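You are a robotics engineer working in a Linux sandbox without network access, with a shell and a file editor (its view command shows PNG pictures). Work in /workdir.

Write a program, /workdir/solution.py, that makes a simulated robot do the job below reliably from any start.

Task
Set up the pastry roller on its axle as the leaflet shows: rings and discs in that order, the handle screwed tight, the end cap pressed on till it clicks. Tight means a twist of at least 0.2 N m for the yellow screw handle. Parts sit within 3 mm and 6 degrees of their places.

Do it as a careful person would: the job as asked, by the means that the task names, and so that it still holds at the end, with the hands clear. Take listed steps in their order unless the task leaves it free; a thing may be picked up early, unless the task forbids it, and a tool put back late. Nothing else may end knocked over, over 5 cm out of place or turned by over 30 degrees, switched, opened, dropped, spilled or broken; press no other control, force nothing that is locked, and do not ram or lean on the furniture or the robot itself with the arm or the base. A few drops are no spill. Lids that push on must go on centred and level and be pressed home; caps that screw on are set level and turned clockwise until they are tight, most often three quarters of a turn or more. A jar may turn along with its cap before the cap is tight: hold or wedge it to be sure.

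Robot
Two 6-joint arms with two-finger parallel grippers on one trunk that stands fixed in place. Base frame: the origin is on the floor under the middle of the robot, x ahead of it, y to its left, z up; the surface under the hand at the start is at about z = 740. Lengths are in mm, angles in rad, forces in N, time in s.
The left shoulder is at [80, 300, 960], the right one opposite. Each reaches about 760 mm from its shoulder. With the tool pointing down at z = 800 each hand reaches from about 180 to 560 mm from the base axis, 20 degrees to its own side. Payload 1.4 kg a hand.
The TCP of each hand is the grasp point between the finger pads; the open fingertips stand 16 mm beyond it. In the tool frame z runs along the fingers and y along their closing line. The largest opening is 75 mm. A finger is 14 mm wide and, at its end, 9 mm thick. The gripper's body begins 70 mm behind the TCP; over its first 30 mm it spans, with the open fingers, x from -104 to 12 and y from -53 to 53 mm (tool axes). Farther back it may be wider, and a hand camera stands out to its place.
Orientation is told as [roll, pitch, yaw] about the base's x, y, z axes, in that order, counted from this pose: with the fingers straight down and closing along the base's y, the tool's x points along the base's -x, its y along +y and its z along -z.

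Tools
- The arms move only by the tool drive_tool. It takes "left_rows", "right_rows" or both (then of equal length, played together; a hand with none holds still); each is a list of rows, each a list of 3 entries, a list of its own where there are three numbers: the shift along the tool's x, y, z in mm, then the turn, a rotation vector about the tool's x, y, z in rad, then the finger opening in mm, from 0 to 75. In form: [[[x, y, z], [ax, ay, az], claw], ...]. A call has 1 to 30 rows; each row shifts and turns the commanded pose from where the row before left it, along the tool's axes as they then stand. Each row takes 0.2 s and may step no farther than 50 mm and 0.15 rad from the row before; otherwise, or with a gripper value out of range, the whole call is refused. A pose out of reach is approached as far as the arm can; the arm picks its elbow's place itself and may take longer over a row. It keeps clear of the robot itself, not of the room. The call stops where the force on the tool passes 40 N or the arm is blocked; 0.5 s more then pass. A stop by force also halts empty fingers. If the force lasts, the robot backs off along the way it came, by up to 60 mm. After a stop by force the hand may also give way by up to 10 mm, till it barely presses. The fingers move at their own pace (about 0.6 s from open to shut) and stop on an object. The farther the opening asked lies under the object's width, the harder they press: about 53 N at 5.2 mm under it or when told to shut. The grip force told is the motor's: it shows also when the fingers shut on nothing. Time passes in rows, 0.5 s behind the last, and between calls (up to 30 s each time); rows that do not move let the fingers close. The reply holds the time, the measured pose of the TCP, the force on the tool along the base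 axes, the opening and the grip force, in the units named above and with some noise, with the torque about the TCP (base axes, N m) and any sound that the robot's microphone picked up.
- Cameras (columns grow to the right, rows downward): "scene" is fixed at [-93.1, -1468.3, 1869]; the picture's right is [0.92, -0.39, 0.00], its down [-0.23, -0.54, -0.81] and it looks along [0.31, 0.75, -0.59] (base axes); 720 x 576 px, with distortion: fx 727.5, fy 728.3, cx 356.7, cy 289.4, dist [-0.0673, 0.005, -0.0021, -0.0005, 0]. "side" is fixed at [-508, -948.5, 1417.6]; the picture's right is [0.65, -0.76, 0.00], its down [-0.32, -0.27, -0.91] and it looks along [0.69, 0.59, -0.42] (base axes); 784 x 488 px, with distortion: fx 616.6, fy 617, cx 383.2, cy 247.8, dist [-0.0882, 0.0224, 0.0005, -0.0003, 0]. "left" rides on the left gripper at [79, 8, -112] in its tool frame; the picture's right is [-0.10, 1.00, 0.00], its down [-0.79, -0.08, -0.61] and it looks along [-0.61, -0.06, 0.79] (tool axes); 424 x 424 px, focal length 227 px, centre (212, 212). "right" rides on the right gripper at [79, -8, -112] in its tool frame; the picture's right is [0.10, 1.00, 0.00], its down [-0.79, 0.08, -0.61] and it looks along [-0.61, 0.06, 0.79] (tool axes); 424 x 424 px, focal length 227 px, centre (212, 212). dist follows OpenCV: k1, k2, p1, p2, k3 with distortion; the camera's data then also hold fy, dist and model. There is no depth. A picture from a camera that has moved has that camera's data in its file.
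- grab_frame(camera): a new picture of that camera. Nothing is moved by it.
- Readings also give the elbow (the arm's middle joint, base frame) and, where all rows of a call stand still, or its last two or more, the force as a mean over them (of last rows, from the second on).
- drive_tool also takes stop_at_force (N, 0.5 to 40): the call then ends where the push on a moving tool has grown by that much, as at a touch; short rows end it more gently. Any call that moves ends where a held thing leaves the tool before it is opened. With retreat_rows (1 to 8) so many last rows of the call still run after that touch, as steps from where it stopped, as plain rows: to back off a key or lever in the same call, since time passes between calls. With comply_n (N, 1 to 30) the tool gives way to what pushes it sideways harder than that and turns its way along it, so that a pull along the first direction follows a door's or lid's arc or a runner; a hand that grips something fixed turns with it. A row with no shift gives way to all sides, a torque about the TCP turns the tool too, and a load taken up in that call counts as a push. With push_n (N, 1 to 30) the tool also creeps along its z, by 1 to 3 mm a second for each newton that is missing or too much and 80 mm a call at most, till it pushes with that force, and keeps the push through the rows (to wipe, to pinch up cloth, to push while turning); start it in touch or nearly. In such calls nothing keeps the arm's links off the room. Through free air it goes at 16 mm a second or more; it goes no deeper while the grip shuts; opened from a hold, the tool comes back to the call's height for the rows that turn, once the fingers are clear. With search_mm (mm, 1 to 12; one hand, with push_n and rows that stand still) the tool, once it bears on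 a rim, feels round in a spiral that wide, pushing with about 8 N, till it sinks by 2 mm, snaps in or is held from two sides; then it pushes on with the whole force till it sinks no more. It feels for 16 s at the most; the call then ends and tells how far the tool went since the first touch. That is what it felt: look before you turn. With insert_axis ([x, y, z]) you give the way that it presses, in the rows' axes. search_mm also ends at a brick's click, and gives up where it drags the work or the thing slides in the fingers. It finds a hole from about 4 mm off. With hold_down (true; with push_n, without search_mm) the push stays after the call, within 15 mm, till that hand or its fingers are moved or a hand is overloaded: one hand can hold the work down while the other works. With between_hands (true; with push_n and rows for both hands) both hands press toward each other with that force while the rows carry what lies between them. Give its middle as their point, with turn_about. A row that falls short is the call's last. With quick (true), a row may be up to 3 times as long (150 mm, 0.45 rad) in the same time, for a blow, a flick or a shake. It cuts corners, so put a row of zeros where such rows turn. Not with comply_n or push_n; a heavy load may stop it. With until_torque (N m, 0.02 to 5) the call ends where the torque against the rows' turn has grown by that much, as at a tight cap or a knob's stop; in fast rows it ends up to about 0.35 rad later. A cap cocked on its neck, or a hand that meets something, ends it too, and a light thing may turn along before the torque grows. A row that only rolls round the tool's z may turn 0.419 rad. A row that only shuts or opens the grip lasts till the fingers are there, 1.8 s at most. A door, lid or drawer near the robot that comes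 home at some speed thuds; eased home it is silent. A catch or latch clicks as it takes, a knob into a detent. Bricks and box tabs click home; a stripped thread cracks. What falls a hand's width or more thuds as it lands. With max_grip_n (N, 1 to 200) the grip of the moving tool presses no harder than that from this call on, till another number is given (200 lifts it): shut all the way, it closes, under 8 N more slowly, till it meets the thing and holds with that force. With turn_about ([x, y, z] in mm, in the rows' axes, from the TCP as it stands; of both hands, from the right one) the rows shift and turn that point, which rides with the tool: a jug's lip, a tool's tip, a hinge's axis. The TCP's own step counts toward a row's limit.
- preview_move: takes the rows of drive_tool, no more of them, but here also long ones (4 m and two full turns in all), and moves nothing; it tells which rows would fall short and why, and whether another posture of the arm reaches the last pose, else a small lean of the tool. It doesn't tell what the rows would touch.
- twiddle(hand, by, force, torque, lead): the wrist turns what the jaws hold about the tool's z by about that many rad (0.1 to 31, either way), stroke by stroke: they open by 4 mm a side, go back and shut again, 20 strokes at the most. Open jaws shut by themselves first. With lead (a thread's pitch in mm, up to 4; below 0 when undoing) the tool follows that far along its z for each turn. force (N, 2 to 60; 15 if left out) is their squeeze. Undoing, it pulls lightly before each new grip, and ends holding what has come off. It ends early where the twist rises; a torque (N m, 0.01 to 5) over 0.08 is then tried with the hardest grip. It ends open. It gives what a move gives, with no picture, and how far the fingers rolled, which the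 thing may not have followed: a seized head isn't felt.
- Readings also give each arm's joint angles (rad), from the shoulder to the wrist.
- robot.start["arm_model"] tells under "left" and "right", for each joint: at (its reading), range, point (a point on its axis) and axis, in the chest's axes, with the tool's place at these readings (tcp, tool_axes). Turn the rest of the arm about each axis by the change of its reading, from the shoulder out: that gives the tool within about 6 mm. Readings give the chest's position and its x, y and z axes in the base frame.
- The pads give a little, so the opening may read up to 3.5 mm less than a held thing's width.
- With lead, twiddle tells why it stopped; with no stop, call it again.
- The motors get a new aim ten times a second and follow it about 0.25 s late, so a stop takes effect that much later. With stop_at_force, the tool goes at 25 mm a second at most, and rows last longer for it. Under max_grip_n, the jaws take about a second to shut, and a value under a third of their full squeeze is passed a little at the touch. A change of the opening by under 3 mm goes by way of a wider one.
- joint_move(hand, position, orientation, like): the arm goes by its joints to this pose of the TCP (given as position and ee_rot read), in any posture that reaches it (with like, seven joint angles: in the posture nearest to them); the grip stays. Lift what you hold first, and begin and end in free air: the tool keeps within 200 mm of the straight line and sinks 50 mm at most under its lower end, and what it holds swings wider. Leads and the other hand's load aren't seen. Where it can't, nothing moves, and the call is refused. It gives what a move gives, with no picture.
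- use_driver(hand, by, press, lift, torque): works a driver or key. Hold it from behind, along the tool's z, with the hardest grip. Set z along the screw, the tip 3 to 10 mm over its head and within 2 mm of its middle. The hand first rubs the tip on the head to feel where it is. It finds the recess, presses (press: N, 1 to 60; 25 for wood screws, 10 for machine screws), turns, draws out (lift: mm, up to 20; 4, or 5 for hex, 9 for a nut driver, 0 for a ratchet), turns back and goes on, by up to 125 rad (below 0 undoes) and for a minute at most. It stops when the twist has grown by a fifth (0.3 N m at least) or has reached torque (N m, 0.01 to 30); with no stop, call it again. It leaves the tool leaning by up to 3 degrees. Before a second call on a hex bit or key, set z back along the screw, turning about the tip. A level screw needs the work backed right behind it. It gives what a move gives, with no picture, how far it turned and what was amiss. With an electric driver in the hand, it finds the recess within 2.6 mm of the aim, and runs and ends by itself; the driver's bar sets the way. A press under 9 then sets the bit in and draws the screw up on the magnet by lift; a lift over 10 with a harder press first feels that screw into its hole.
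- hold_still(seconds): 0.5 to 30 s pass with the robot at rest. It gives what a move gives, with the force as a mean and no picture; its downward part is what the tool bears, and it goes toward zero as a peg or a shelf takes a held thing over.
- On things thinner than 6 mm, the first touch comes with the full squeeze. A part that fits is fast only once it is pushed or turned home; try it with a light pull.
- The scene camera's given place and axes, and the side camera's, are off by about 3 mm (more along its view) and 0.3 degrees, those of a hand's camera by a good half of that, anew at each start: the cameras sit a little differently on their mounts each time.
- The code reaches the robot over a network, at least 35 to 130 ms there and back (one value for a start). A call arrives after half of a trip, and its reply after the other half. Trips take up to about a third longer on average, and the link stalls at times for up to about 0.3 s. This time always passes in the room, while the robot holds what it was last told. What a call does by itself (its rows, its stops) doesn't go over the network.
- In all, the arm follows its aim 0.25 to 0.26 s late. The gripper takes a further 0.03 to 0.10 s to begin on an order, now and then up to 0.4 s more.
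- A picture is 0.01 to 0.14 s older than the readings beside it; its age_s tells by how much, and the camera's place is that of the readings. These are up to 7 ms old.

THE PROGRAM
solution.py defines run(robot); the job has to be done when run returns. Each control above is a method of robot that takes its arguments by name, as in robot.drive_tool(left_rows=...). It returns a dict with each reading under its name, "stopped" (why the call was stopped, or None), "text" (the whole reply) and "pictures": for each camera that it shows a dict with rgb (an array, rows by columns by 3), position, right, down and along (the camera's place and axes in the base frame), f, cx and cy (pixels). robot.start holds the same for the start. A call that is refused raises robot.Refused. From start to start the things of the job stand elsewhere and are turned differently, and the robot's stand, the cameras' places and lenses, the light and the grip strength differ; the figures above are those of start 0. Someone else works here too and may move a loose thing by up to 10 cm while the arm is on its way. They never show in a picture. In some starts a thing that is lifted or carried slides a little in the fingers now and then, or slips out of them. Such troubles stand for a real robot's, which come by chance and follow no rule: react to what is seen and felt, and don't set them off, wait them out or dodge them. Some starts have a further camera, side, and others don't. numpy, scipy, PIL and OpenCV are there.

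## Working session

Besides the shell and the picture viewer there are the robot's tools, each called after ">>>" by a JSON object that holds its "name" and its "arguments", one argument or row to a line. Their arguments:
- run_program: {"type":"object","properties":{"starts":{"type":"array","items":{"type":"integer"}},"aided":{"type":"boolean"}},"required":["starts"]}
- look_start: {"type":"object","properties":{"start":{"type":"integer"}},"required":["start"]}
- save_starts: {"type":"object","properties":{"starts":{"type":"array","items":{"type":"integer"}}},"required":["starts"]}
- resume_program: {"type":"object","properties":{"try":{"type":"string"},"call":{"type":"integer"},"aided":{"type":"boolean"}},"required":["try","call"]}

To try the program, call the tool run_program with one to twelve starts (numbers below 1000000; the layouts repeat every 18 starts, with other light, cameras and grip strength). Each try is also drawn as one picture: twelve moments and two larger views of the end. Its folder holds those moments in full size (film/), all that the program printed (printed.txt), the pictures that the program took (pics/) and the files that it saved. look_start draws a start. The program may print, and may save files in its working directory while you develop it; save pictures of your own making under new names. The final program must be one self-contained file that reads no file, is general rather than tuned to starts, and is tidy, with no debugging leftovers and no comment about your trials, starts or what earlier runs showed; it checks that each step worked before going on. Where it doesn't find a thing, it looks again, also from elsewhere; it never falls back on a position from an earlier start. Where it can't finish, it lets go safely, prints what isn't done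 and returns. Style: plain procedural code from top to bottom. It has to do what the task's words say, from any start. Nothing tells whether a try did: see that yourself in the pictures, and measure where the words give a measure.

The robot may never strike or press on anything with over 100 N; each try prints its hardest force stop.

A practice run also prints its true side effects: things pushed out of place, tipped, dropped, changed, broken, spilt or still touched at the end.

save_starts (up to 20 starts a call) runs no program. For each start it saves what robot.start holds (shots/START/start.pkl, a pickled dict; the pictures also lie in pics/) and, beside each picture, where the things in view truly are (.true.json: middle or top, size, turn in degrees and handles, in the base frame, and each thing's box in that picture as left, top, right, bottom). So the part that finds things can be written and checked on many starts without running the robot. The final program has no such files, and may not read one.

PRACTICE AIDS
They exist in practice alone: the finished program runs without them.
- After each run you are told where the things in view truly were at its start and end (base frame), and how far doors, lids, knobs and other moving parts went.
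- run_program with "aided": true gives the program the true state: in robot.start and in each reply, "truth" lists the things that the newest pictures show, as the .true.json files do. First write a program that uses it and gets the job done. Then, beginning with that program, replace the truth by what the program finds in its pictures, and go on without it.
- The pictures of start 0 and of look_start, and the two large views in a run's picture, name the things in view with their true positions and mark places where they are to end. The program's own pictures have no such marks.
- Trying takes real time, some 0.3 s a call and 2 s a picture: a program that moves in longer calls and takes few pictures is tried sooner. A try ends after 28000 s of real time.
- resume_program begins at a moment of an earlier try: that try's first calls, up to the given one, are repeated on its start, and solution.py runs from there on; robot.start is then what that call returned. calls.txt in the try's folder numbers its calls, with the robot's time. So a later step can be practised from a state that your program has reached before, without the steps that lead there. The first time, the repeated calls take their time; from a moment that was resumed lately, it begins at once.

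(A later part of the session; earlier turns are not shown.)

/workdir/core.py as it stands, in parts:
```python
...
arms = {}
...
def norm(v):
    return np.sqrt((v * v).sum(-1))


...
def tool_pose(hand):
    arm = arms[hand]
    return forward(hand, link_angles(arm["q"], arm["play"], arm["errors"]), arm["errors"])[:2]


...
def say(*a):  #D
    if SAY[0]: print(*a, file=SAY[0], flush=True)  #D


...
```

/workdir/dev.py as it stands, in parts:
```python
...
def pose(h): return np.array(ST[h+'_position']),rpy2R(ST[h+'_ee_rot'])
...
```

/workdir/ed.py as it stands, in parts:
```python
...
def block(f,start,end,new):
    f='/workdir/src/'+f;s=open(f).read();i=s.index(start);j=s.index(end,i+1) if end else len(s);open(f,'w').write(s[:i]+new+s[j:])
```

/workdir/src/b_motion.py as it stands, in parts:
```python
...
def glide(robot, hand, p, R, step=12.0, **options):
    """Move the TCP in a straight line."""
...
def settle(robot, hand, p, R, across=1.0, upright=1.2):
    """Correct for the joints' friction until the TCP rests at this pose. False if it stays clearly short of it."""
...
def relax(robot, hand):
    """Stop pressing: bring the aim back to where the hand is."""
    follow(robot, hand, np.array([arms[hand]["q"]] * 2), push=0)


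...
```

```bash
cd /workdir; cat > t70.py <<'E'
import glob,re,numpy as np,sys
rows=[]
for f in sorted(sum([glob.glob(f'runs/{r}_start*/say.txt') for r in sys.argv[1:]],[])):
    seq=[]
    for l in open(f):
        if 'NOTE' in l: continue
        if l.startswith('   settle'):
            seq.append([float(x) for x in re.findall(r'-?\d+\.?\d*(?:e-?\d+)?',l)])
        elif seq:
            s=np.array(seq);rows.append((np.linalg.norm(0.6*s[:-1].sum(0)) if len(s)<8 else np.linalg.norm(0.6*s.sum(0)),len(s),np.linalg.norm(s[-1]),np.linalg.norm(s[0]),f[5:17],l.strip()[:50],s));seq=[]
print(len(rows));print(np.bincount([r[1] for r in rows]))
print(np.percentile([r[0] for r in rows],[50,90,99,99.5,100]))
for r in sorted(rows,key=lambda r:-r[0])[:16]: print('%.1f n%d last %.1f first %.1f'%r[:4],r[4],r[5],np.linalg.norm(r[6],axis=1).round(1))
E
python3 t70.py 028 029 030 032
```

```text
2133
[  0 951 629 252 133  60  34  29  45]
[ 0.92876046  3.26681018  8.06956348  8.88301845 59.06572641]
59.1 n8 last 10.9 first 14.7 032_start154 PLAN orange [ 491.6  -526.72  740.  ] ('right', np [14.7 13.2 12.2 12.1 11.7 12.  11.7 10.9]
27.2 n8 last 1.8 first 5.6 030_start140 grip 26.5 [ 0.27 -0.44  0.65] [5.6 9.1 7.4 6.2 4.9 5.2 5.5 1.8]
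14.8 n8 last 3.1 first 4.3 028_start121 grip 26.1 [ 1.36 -0.37  1.87] [4.3 5.6 3.6 2.4 1.9 2.8 1.8 3.1]
12.3 n8 last 1.2 first 7.5 032_start151 grip 45.0 [0.61 0.24 0.67] [7.5 3.1 2.3 2.  2.1 2.  2.2 1.2]
11.3 n4 last 1.1 first 12.4 028_start119 sink [ 1.81 -2.91  8.57] [ 2.9 -2.1  2.5] [12.4  4.8  2.9  1.1]
10.0 n7 last 1.5 first 10.0 028_start97/ sink [2.97 1.35 9.85] [2.7 1.1 3.6] [10.   4.7  3.5  2.2  2.   2.   1.5]
9.8 n8 last 3.7 first 8.1 028_start97/ sink [4.18 1.8  9.81] [ 2.8 -0.5  3.9] [8.1 5.3 3.7 2.6 2.3 4.9 2.6 3.7]
9.3 n4 last 1.1 first 10.1 028_start119 sink [ 2.38 -2.48  9.89] [ 2.1 -2.1  2.6] [10.1  5.1  1.9  1.1]
9.2 n2 last 0.7 first 15.3 028_start122 sink [ 1.92 -2.55  8.47] [-1.2  0.2  1.6] [15.3  0.7]
9.1 n5 last 1.0 first 6.1 028_start97/ sink [ 1.06 -1.    2.6 ] [ 2.1 -3.7  2. ] [6.1 6.  3.1 1.2 1. ]
9.0 n8 last 1.9 first 8.4 030_start145 sink [ 0.55 -1.13  2.04] [ 2.4 -3.5  3.2] [8.4 3.7 3.  1.8 1.8 1.5 2.3 1.9]
8.8 n6 last 0.9 first 11.0 028_start97/ sink [3.81 0.32 9.34] [2.  0.9 4. ] [11.   2.6  2.8  2.5  1.2  0.9]
8.8 n8 last 1.3 first 8.8 028_start121 sink [ 3.3  -2.75  5.23] [ 4.  -4.9  1.7] [8.8 3.  3.4 1.7 1.8 2.9 2.2 1.3]
8.8 n4 last 1.3 first 6.9 032_start149 sink [2.23 3.03 7.95] [ 2.1 -1.   4.1] [6.9 4.7 4.7 1.3]
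8.8 n6 last 0.7 first 4.0 032_start159 grip 45.8 [-1.79  0.76  2.54] [4.  2.6 3.7 5.1 2.6 0.7]
8.7 n3 last 0.5 first 14.3 028_start97/ sink [4.83 1.47 9.92] [3.2 0.6 3.5] [14.3  1.2  0.5]
```

```bash
cd /workdir; cp -r src src_032; cat > e7.py <<'E'
from ed import *
block('src/b_motion.py','def settle(','def relax(','''def settle(robot, hand, p, R, across=1.0, upright=1.2):
    """Correct for the joints' friction until the TCP rests at this pose. False if something keeps it from there."""
    sag, corrected = arms[hand]["bias"], np.zeros(3)
    for _ in range(8):
        miss = tool_pose(hand)[0] - p
        say("   settle", miss)  #D
        corrected += miss
        if (norm(miss[:2]) < across and abs(miss[2]) < upright) or norm(corrected) > 38:
            break
        if not glide(robot, hand, p, R):
            return False
    arrived = norm(tool_pose(hand)[0] - p) < 4.5
    if not arrived:
        arms[hand]["bias"] = sag  # what holds the hand back is not the arm's sag
    return arrived


''')
E
cat ed.py; python3 e7.py; diff src_032/b_motion.py src/b_motion.py
```

```text
def sub(f,a,b,n=1):
    f='/workdir/src/'+f;s=open(f).read();assert s.count(a)>=1,(f,a);open(f,'w').write(s.replace(a,b) if n==0 else s.replace(a,b,n))
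def block(f,start,end,new):
    f='/workdir/src/'+f;s=open(f).read();i=s.index(start);j=s.index(end,i+1) if end else len(s);open(f,'w').write(s[:i]+new+s[j:])Traceback (most recent call last):
  File "/workdir/e7.py", line 2, in <module>
    block('src/b_motion.py','def settle(','def relax(','''def settle(robot, hand, p, R, across=1.0, upright=1.2):
    ~~~~~^^^^^^^^^^^^^^^^^^^^^^^^^^^^^^^^^^^^^^^^^^^^^^^^^^^^^^^^^^^^^^^^^^^^^^^^^^^^^^^^^^^^^^^^^^^^^^^^^^^^^^^^
        """Correct for the joints' friction until the TCP rests at this pose. False if something keeps it from there."""
        ^^^^^^^^^^^^^^^^^^^^^^^^^^^^^^^^^^^^^^^^^^^^^^^^^^^^^^^^^^^^^^^^^^^^^^^^^^^^^^^^^^^^^^^^^^^^^^^^^^^^^^^^^^^^^^^^
    ...<14 lines>...
    
    
    ''')
    ^^^^
  File "/workdir/ed.py", line 4, in block
    f='/workdir/src/'+f;s=open(f).read();i=s.index(start);j=s.index(end,i+1) if end else len(s);open(f,'w').write(s[:i]+new+s[j:])
                          ~~~~^^^
FileNotFoundError: [Errno 2] No such file or directory: '/workdir/src/src/b_motion.py'
```

```bash
cd /workdir; cat src/g_screwing.py src/h_job.py
```

```text
def swing(robot, hand, place, R, step=0.11, **options):
    """Turn the hand about the upright axis through a place, until it has these tool axes."""
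    turn = rotation_vector(R @ tool_pose(hand)[1].T)[2]
    axes = about(2, np.linspace(-turn, 0, int(abs(turn) / step) + 2)[1:]) @ R
    return trace(robot, hand, place - axes @ arms[hand]["held"]["p"], axes, **options)


def twist_borne(robot, hand, place):
    """The torque that the gripped handle sets against a small, steady clockwise turn of the hand's aim."""
    axes = about(2, -np.minimum(0.025 * np.arange(1, 8), 0.1)) @ tool_pose(hand)[1]
    trace(robot, hand, place - axes @ arms[hand]["held"]["p"], axes, push=0)
    torque = arms[hand]["torque"][2]
    relax(robot, hand)
    return torque


def regrip(robot, hand, place, R):
    """Let go of the handle on the thread, turn back to these tool axes and take hold again. True if it is held."""
    for attempt in range(3):
        relax(robot, hand)
        set_claw(robot, hand, open_for("handle"))
        swing(robot, hand, place, R)
        if attempt:
            take_bearing(hand, photograph(robot, hand))
        settle(robot, hand, place - R @ arms[hand]["held"]["p"], R, across=1.2, upright=2.5)
        set_claw(robot, hand, 0)
        if gripping(hand):
            return True
    return False


def screw_on(robot, hand, p, R):
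    """Turn the held handle, which sits on the axle's tip, stroke by stroke until it is tight."""
    arm, tip = arms[hand], entry_of("handle")
    _, first, last = widest_stroke(hand, arm["held"])
    stroke = np.pi / 3 if first is None else first - last
    ahead = about(2, -stroke) @ R
    place = np.r_[tip[:2], in_base(hand)["p"][2]]
    cocked = not swing(robot, hand, place, ahead, push=4, until_torque=0.4)
    friction = [arm["torque"][2]]
    say("  thread", cocked, in_base(hand)["p"] - tip, arm["force"], arm["torque"])  #D
    if cocked or not check_hold(hand, photograph(robot, hand)) or not is_caught(robot, hand):
        swing(robot, hand, place, about(2, 0.1) @ R, push=0)
        return False
    place = next_seat() + 4 * UP
    arm["held"]["p"] = PAD - GRIP_HEIGHT["handle"] * arm["held"]["R"][:, 2]
    for _ in range(int(10 * 2 * np.pi / stroke)):
        if not regrip(robot, hand, place, R):
            break
        for _ in range(4):
            if swing(robot, hand, place, ahead, push=4, until_torque=0.3):
                friction.append(arm["torque"][2])
                say("  stroke", len(friction), in_base(hand)["p"] - place, arm["force"], arm["torque"], arm["width"])  #D
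                break
            twist = twist_borne(robot, hand, place) - np.median(friction)
            say("  twist", twist, np.median(friction))  #D
            if twist > TIGHT:
                return True
    let_go(robot, hand)
    raise Unfinished("the screw handle does not get tight")


def press_on(robot, hand, p, R):
    """Press the held cap, which sits on the handle's spigot, harder and harder until it clicks or starts to skid."""
    seat = tool_pose(hand)[0]
    for force in (10, 15, 20, 25, 30):
        steady = trace(robot, hand, np.array([[*p[:2], seat[2]]] * 5), np.array([R] * 5), push=force)
        say("  press", force, tool_pose(hand)[0] - seat, arms[hand]["force"], world["heard"])  #D
        if has_clicked() or not steady or norm((tool_pose(hand)[0] - seat)[:2]) > 4 + force / 10:
            break
    return has_clicked()


def has_clicked():
    """Whether the cap was heard to snap home, and not to pop off again."""
    return max(world["heard"].rfind("snap"), world["heard"].rfind("click")) > world["heard"].rfind("pop")


def put_on(robot, hand):
    """Take the held part to the axle and fit it. Where that fails the hand backs off, still holding what it has."""
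    kind = arms[hand]["held"]["kind"]
    merit, yaw = onto_axle(hand, arms[hand]["held"])
    pose = line_up(robot, hand, entry_of(kind), yaw) if merit > -50 else None
    if pose is None:
        return False
    world["heard"] = ""
    p, R = find_hole(robot, hand, *pose), pose[1]
    if p is not None and {"handle": screw_on, "cap": press_on}.get(kind, slide_on)(robot, hand, p, R):
        return True
    glide(robot, hand, np.r_[tool_pose(hand)[0][:2], pose[0][2] + 22], R, step=6, push=0)
    return False


def seat_of(kind):
    return next_seat() - SPIGOT * UP * (kind == "cap")


def on_the_axle(view, kind):
    """The best fit of a part of this kind on the axle, anywhere from its seat up to where it enters."""
    seat, fits = seat_of(kind), []
    for rise in np.arange(0, entry_of(kind)[2] - seat[2] + 3, 4):
        part, share = fit_thing(view, new_thing(kind, seat + rise * UP), [1, 1, 2, 0.02, 0.02, 0.1], fixtures(), (3, 2))
        part = fit_closely(view, part, [1, 1, 1, 0.02, 0.02, 0.1], fixtures())
        if kind == "white":  # its colour has no outline against a pale wall, so its face is judged too
            face = project(view, part["p"] + circle(17, HEIGHT[kind]))
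            share = max(share, sample(view["masks"]["grey"], face).mean() - 0.2)
        fits.append({**part, "score": min(part["score"], share + 0.3), "level": False})
        if fits[0]["score"] > 0.75:
            break
    best = max(fits, key=lambda fit: fit["score"])  #D
    say("  on axle", kind, best["p"] - seat, best["R"][:, 2], "%.2f" % best["score"], len(fits))  #D
    return max(fits, key=lambda fit: fit["score"])


def check_seat(robot, hand, kind, view):
    """Whether a part has reached its seat, by up to three views. One that hangs at the tip counts as loose again."""
    fits, views = [], [view] if view else []
    for _ in range(3):
        if len(views) <= len(fits):
            view = look_at(robot, hand, seat_of(kind), 190, 300, [view["q"] for view in views])
            views += [view] if view else []
        fits += [on_the_axle(view, kind) for view in views[len(fits):]]
        low = fits and fits[-1]["score"] > 0.55 and fits[-1]["p"][2] < seat_of(kind)[2] + 3
        if low and (kind != "cap" or has_clicked()):
            R = fits[-1]["R"]
            world["stack"].append({"kind": kind, "p": seat_of(kind), "R": swing_to(UP, R[:, 2]) @ R})
            world["wanted"].remove(kind)
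            return True
    best = max(fits, key=lambda fit: fit["score"], default={"score": 0})
    if best["score"] > 0.7:
        if kind == "handle" or best["p"][2] < entry_of(kind)[2] - 25:
            raise Unfinished(f"the {NAMES[kind]} is stuck short of its seat")
        world["parts"].append(best)
    return False


def mount(robot, kind):
    """Put the next part on the roller and see that it sits in its place."""
    for _ in range(6):
        hand = fetch(robot, kind)
        if put_on(robot, hand):
            let_go(robot, hand)
            if check_seat(robot, hand, kind, photograph(robot, hand)):
                return
        else:
            put_aside(robot, hand)
            if kind in ORDER and is_missing(kind) and check_seat(robot, hand, kind, None):
                return
    raise Unfinished(f"the {NAMES[kind]} does not go on")



# ---------------------------------------------------------------- the job

def first_look(robot):
    """Find the board and the leaflet behind it, trying one camera after another. Gives the view that shows them."""
    for camera in 2 * (world["fixed cameras"] + list(SIDE)):
        view = develop(robot.grab_frame(camera=camera)["pictures"][camera], camera)
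        score, world["board"] = find_board(view)
        if score > 0.7:
            world["leaflet"] = find_leaflet(view)
            mark_bare(view)
            return view
    raise Unfinished("the peg board is not to be found")


def survey(robot):
    """Find the board roughly, then the axle and all parts with a hand's camera."""
    world.clear()
    world.update({"parts": [], "stack": [], "wanted": ORDER + ["handle", "cap"], "moved": set(), "last seen": {},
                  "at work": None, "heard": "", "tints": {}, "gains": {}, "bare": np.zeros(TABLE_GRID.shape[:2], bool),
                  "fixed cameras": sorted(set(robot.start["pictures"]) - set(SIDE))})
    for hand in SIDE:
        meet_arm(robot.start, hand)
    view = first_look(robot)
    make_room(robot, "right")
    refine_leaflet([view] + calibrate(robot, "right"))
    for kind in HEIGHT:
        if is_missing(kind):
            search(robot, kind)
    for p in world["parts"]: say(p["kind"], p["p"], "%.2f" % p["score"], p["level"])  #D


def stand_back(robot):
    """Set down what a hand still holds and take both arms clear of the work."""
    for hand in SIDE if world["at work"] else ():
        try:
            put_aside(robot, hand)
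            park(robot, hand)
        except robot.Refused as trouble:
            print(f"The {hand} arm stays where it is: {trouble}.")


def run(robot):
    try:
        survey(robot)
        for kind in ORDER + ["handle", "cap"]:
            _save("a_%d" % len(world["stack"]), robot)  #D
            rescue_parts(robot)
            mount(robot, kind)
        print("The roller is set up.")
    except (Unfinished, robot.Refused) as trouble:
        say(_tb.format_exc())  #D
        print(f"Not finished: {trouble}. Still to go on: {', '.join(NAMES[kind] for kind in world['wanted'])}.")
    stand_back(robot)
```

```bash
cd /workdir; sed -i "s#block('src/b_motion.py'#block('b_motion.py'#" e7.py; python3 e7.py; diff src_032/b_motion.py src/b_motion.py; cat build.py; python3 build.py final; wc -l solution.py; awk 'length>120' solution.py | wc -l; python3 -m pyflakes solution.py 2>&1 | head; grep -n "say(\|#D\|pickle\|open(\|truth" solution.py | head
```

```text
108c108,109
<     """Correct for the joints' friction until the TCP rests at this pose. False if it stays clearly short of it."""
---
>     """Correct for the joints' friction until the TCP rests at this pose. False if something keeps it from there."""
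>     sag, corrected = arms[hand]["bias"], np.zeros(3)
112c113,114
<         if norm(miss[:2]) < across and abs(miss[2]) < upright:
---
>         corrected += miss
>         if (norm(miss[:2]) < across and abs(miss[2]) < upright) or norm(corrected) > 38:
116c118,121
<     return norm(tool_pose(hand)[0] - p) < 4.5
---
>     arrived = norm(tool_pose(hand)[0] - p) < 4.5
>     if not arrived:
>         arms[hand]["bias"] = sag  # what holds the hand back is not the arm's sag
>     return arrived
import glob,sys,re
final='final' in sys.argv
parts=[''.join(l for l in open(f) if not (final and l.rstrip().endswith('#D'))).strip('\n') for f in sorted(glob.glob('/workdir/src/*.py'))]
src='\n\n\n'.join(p for p in parts if p)+'\n'
open('/workdir/core.py','w').write(src)
if final: open('/workdir/solution.py','w').write(src.rstrip()+'\n')
else:
    tail=open('/workdir/devtail.py').read()
    if len(sys.argv)>1: tail+=open(sys.argv[1]).read()
    open('/workdir/solution.py','w').write(src+tail)
1943 solution.py
0
python3.13: No module named pyflakes
```

```bash
cd /workdir; sed -n '1,215p' src/a_geometry.py
```

```text
"""Set up the pastry roller: rings and discs on the axle, handle screwed tight, end cap clicked on.

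Lengths are in mm and angles in rad, in the robot's base frame.
"""
from contextlib import suppress

import cv2
import numpy as np
from scipy.optimize import least_squares

TABLE_Z = 740.0
ORDER = ["white", "disc", "orange", "disc", "green", "disc", "blue", "disc", "white"]
NAMES = {"white": "white guide ring", "disc": "fluted disc", "orange": "orange ring", "green": "green ring",
         "blue": "blue ring", "handle": "screw handle", "cap": "end cap"}
HEIGHT = {"white": 10, "disc": 10, "orange": 18, "green": 18, "blue": 18, "handle": 64, "cap": 17.5}
RADIUS = {"white": 28, "disc": 26.5, "orange": 24, "green": 24, "blue": 24, "handle": 17, "cap": 14}
BOARD_HALF, BOARD_TOP, PEG_PITCH, PEG_SEAT = 122.0, 8.0, 86.0, 16.0
AXLE_SEAT, AXLE_TIP, SPIGOT = 74.0, 201.0, 7.0
TIGHT = 0.35  # N m: the twist that the handle must bear, with a margin over the 0.2 asked for
LEAFLET_LEAN = 0.57
PLATE = np.array([35.5, 45.5, 6.5])  # half depth, half width and height of the plate under the axle

UP = np.array([0.0, 0.0, 1.0])
DOWN = np.diag([-1.0, 1.0, -1.0])
SIDE = {"left": 1, "right": -1}

arms = {}
world = {}


class Unfinished(Exception):
    """The job cannot be taken any further."""


# ---------------------------------------------------------------- geometry

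def norm(v):
    return np.sqrt((v * v).sum(-1))


def wrap(angle, period=2 * np.pi):
    return (angle + period / 2) % period - period / 2


def rotation(vector):
    return cv2.Rodrigues(np.asarray(vector, float))[0]


def rotation_vector(R):
    skew = (R[..., [2, 0, 1], [1, 2, 0]] - R[..., [1, 2, 0], [2, 0, 1]]) / 2
    angle = np.arctan2(norm(skew), (np.trace(R, axis1=-2, axis2=-1) - 1) / 2)
    return skew / np.sinc(angle / np.pi)[..., None]


def about(axis, angle):
    """Rotation matrices about base axis 0, 1 or 2."""
    i, j = (axis + 1) % 3, (axis + 2) % 3
    R = np.zeros(np.shape(angle) + (3, 3))
    R[..., axis, axis] = 1
    R[..., i, i] = R[..., j, j] = np.cos(angle)
    R[..., j, i] = np.sin(angle)
    R[..., i, j] = -np.sin(angle)
    return R


def turned(R, v):
    return np.einsum("...ij,...j->...i", R, v)


def attitude(yaw, tilt):
    """Tool axes with a level closing line and the fingers leaning by tilt toward the heading yaw."""
    return about(2, yaw) @ about(1, -tilt) @ DOWN


def yaw_and_tilt(R):
    yaw = np.arctan2(-R[0, 1], R[1, 1])
    return yaw, np.arctan2(R[0, 2] * np.cos(yaw) + R[1, 2] * np.sin(yaw), -R[2, 2])


def heading(yaw):
    return np.stack([np.cos(yaw), np.sin(yaw), 0 * yaw], -1)


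def circle(radius, z, count=36):
    return radius * heading(np.arange(count) * 2 * np.pi / count) + z * UP


def drum(radius, low, high, count=36):
    return np.vstack([circle(radius, low, count), circle(radius, high, count)])


def slab(half, low, high):
    return np.array([[x, y, z] for x in (-half, half) for y in (-half, half) for z in (low, high)], float)


# ---------------------------------------------------------------- arm model

JOINT_LOW = np.array([-2.583, -1.536, 0.035, -1.536, 0.035, -2.059])
JOINT_HIGH = np.array([3.019, 2.059, 3.054, 1.536, 3.107, 2.059])
UPPER_ARM, FOREARM, FOREARM_ANGLE = 264.0, np.hypot(245, 60), np.arctan2(245, 60)
WRIST_DROP, WRIST_TO_TCP = 74.0, np.array([44.0, 0.0, 166.3])

# What sets an arm's true pose apart from its readings, and how large each term is apt to be.
OFFSETS, SHIFT, LEAN, LENGTHS = slice(0, 6), slice(6, 9), slice(9, 11), slice(11, 13)
SAG, TOOL, MOUNT, PLAY = slice(13, 17), slice(17, 20), slice(20, 23), 23
ERROR_SPREAD = np.r_[0.02, 0.03, 0.03, 0.08, 0.04, 0.04, 20, 8, 8, 0.01, 0.02, 2, 2,
                     [0.005] * 4, [0.8] * 3, [0.003] * 3, 0.0007]
USUAL_PLAY = 0.0024
AS_READ = np.zeros(len(ERROR_SPREAD))


def arm_base(hand, errors):
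    return np.array([60.0, 300.0 * SIDE[hand], 960.0]) + errors[SHIFT], rotation([*errors[LEAN], 0])


def link_pitches(q):
    fore = q[..., 1] + q[..., 2] - np.pi / 2
    return q[..., 1], fore + FOREARM_ANGLE, fore + q[..., 3] - np.pi / 2


def joint_errors(q, errors):
    upper, fore, wrist = np.sin(link_pitches(q))
    sag, zero = errors[SAG], 0 * upper
    return errors[OFFSETS] + np.stack([zero, sag[0] * upper + sag[1] * fore, sag[2] * fore,
                                       sag[3] * wrist, zero, zero], -1)


def forward(hand, q, errors):
    """TCP, tool axes and the arm's corner points (elbow, wrist, wrist centre, wrist motor)."""
    side = SIDE[hand]
    q = q + joint_errors(q, errors)
    base, lean = arm_base(hand, errors)
    plane = lean @ about(2, -side * q[..., 0])
    upper, fore, last = (plane @ about(1, pitch) for pitch in link_pitches(q))
    elbow = base + 20 * plane[..., 0] + (UPPER_ARM + errors[LENGTHS][0]) * upper[..., 2]
    wrist = elbow + (FOREARM + errors[LENGTHS][1]) * fore[..., 2]
    centre = wrist - WRIST_DROP * last[..., 2]
    R = last @ about(0, side * (q[..., 4] - np.pi / 2)) @ about(2, side * q[..., 5]) @ DOWN
    return centre + R @ (WRIST_TO_TCP + errors[TOOL]), R, (elbow, wrist, centre, centre + 62 * last[..., 0])


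def inverse(hand, p, R, errors):
    """Joint readings that bring the TCP to this pose; the arm is straight where that is out of reach."""
    side = SIDE[hand]
    base, lean = arm_base(hand, errors)
    centre = (p - R @ (WRIST_TO_TCP + errors[TOOL]) - base) @ lean
    swing = np.arctan2(centre[..., 1], centre[..., 0])
    M = about(2, -swing) @ lean.T @ R @ DOWN
    pitch = np.arctan2(M[..., 0, 2], M[..., 2, 2])
    out = norm(centre[..., :2]) - 20 + WRIST_DROP * np.sin(pitch)
    up = centre[..., 2] + WRIST_DROP * np.cos(pitch)
    a, b = np.array([UPPER_ARM, FOREARM]) + errors[LENGTHS]
    bend = np.arccos(np.clip((out ** 2 + up ** 2 - a * a - b * b) / (2 * a * b), -1, 0.999))
    shoulder = np.arctan2(out, up) - np.arctan2(b * np.sin(bend), a + b * np.cos(bend))
    q = np.stack([-side * swing, shoulder, np.pi / 2 + bend - FOREARM_ANGLE,
                  np.pi / 2 + pitch - shoulder - bend + FOREARM_ANGLE,
                  np.pi / 2 - side * np.arcsin(np.clip(M[..., 1, 2], -1, 1)),
                  side * np.arctan2(M[..., 1, 0], M[..., 1, 1])], -1)
    return q - joint_errors(q - joint_errors(q, errors), errors)


def link_angles(q, play, errors):
    """The first joint's link trails its motor by some play, on the side it last moved from."""
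    return q - np.multiply.outer(play, np.eye(6)[0]) * (USUAL_PLAY + errors[PLAY])


def tool_pose(hand):
    arm = arms[hand]
    return forward(hand, link_angles(arm["q"], arm["play"], arm["errors"]), arm["errors"])[:2]


def camera_pose(hand, q, play, errors):
    p, R, _ = forward(hand, link_angles(q, play, errors), errors)
    place, axes = arms[hand]["camera"]
    R = R @ rotation(errors[MOUNT])
    return p + R @ place, R @ axes
```

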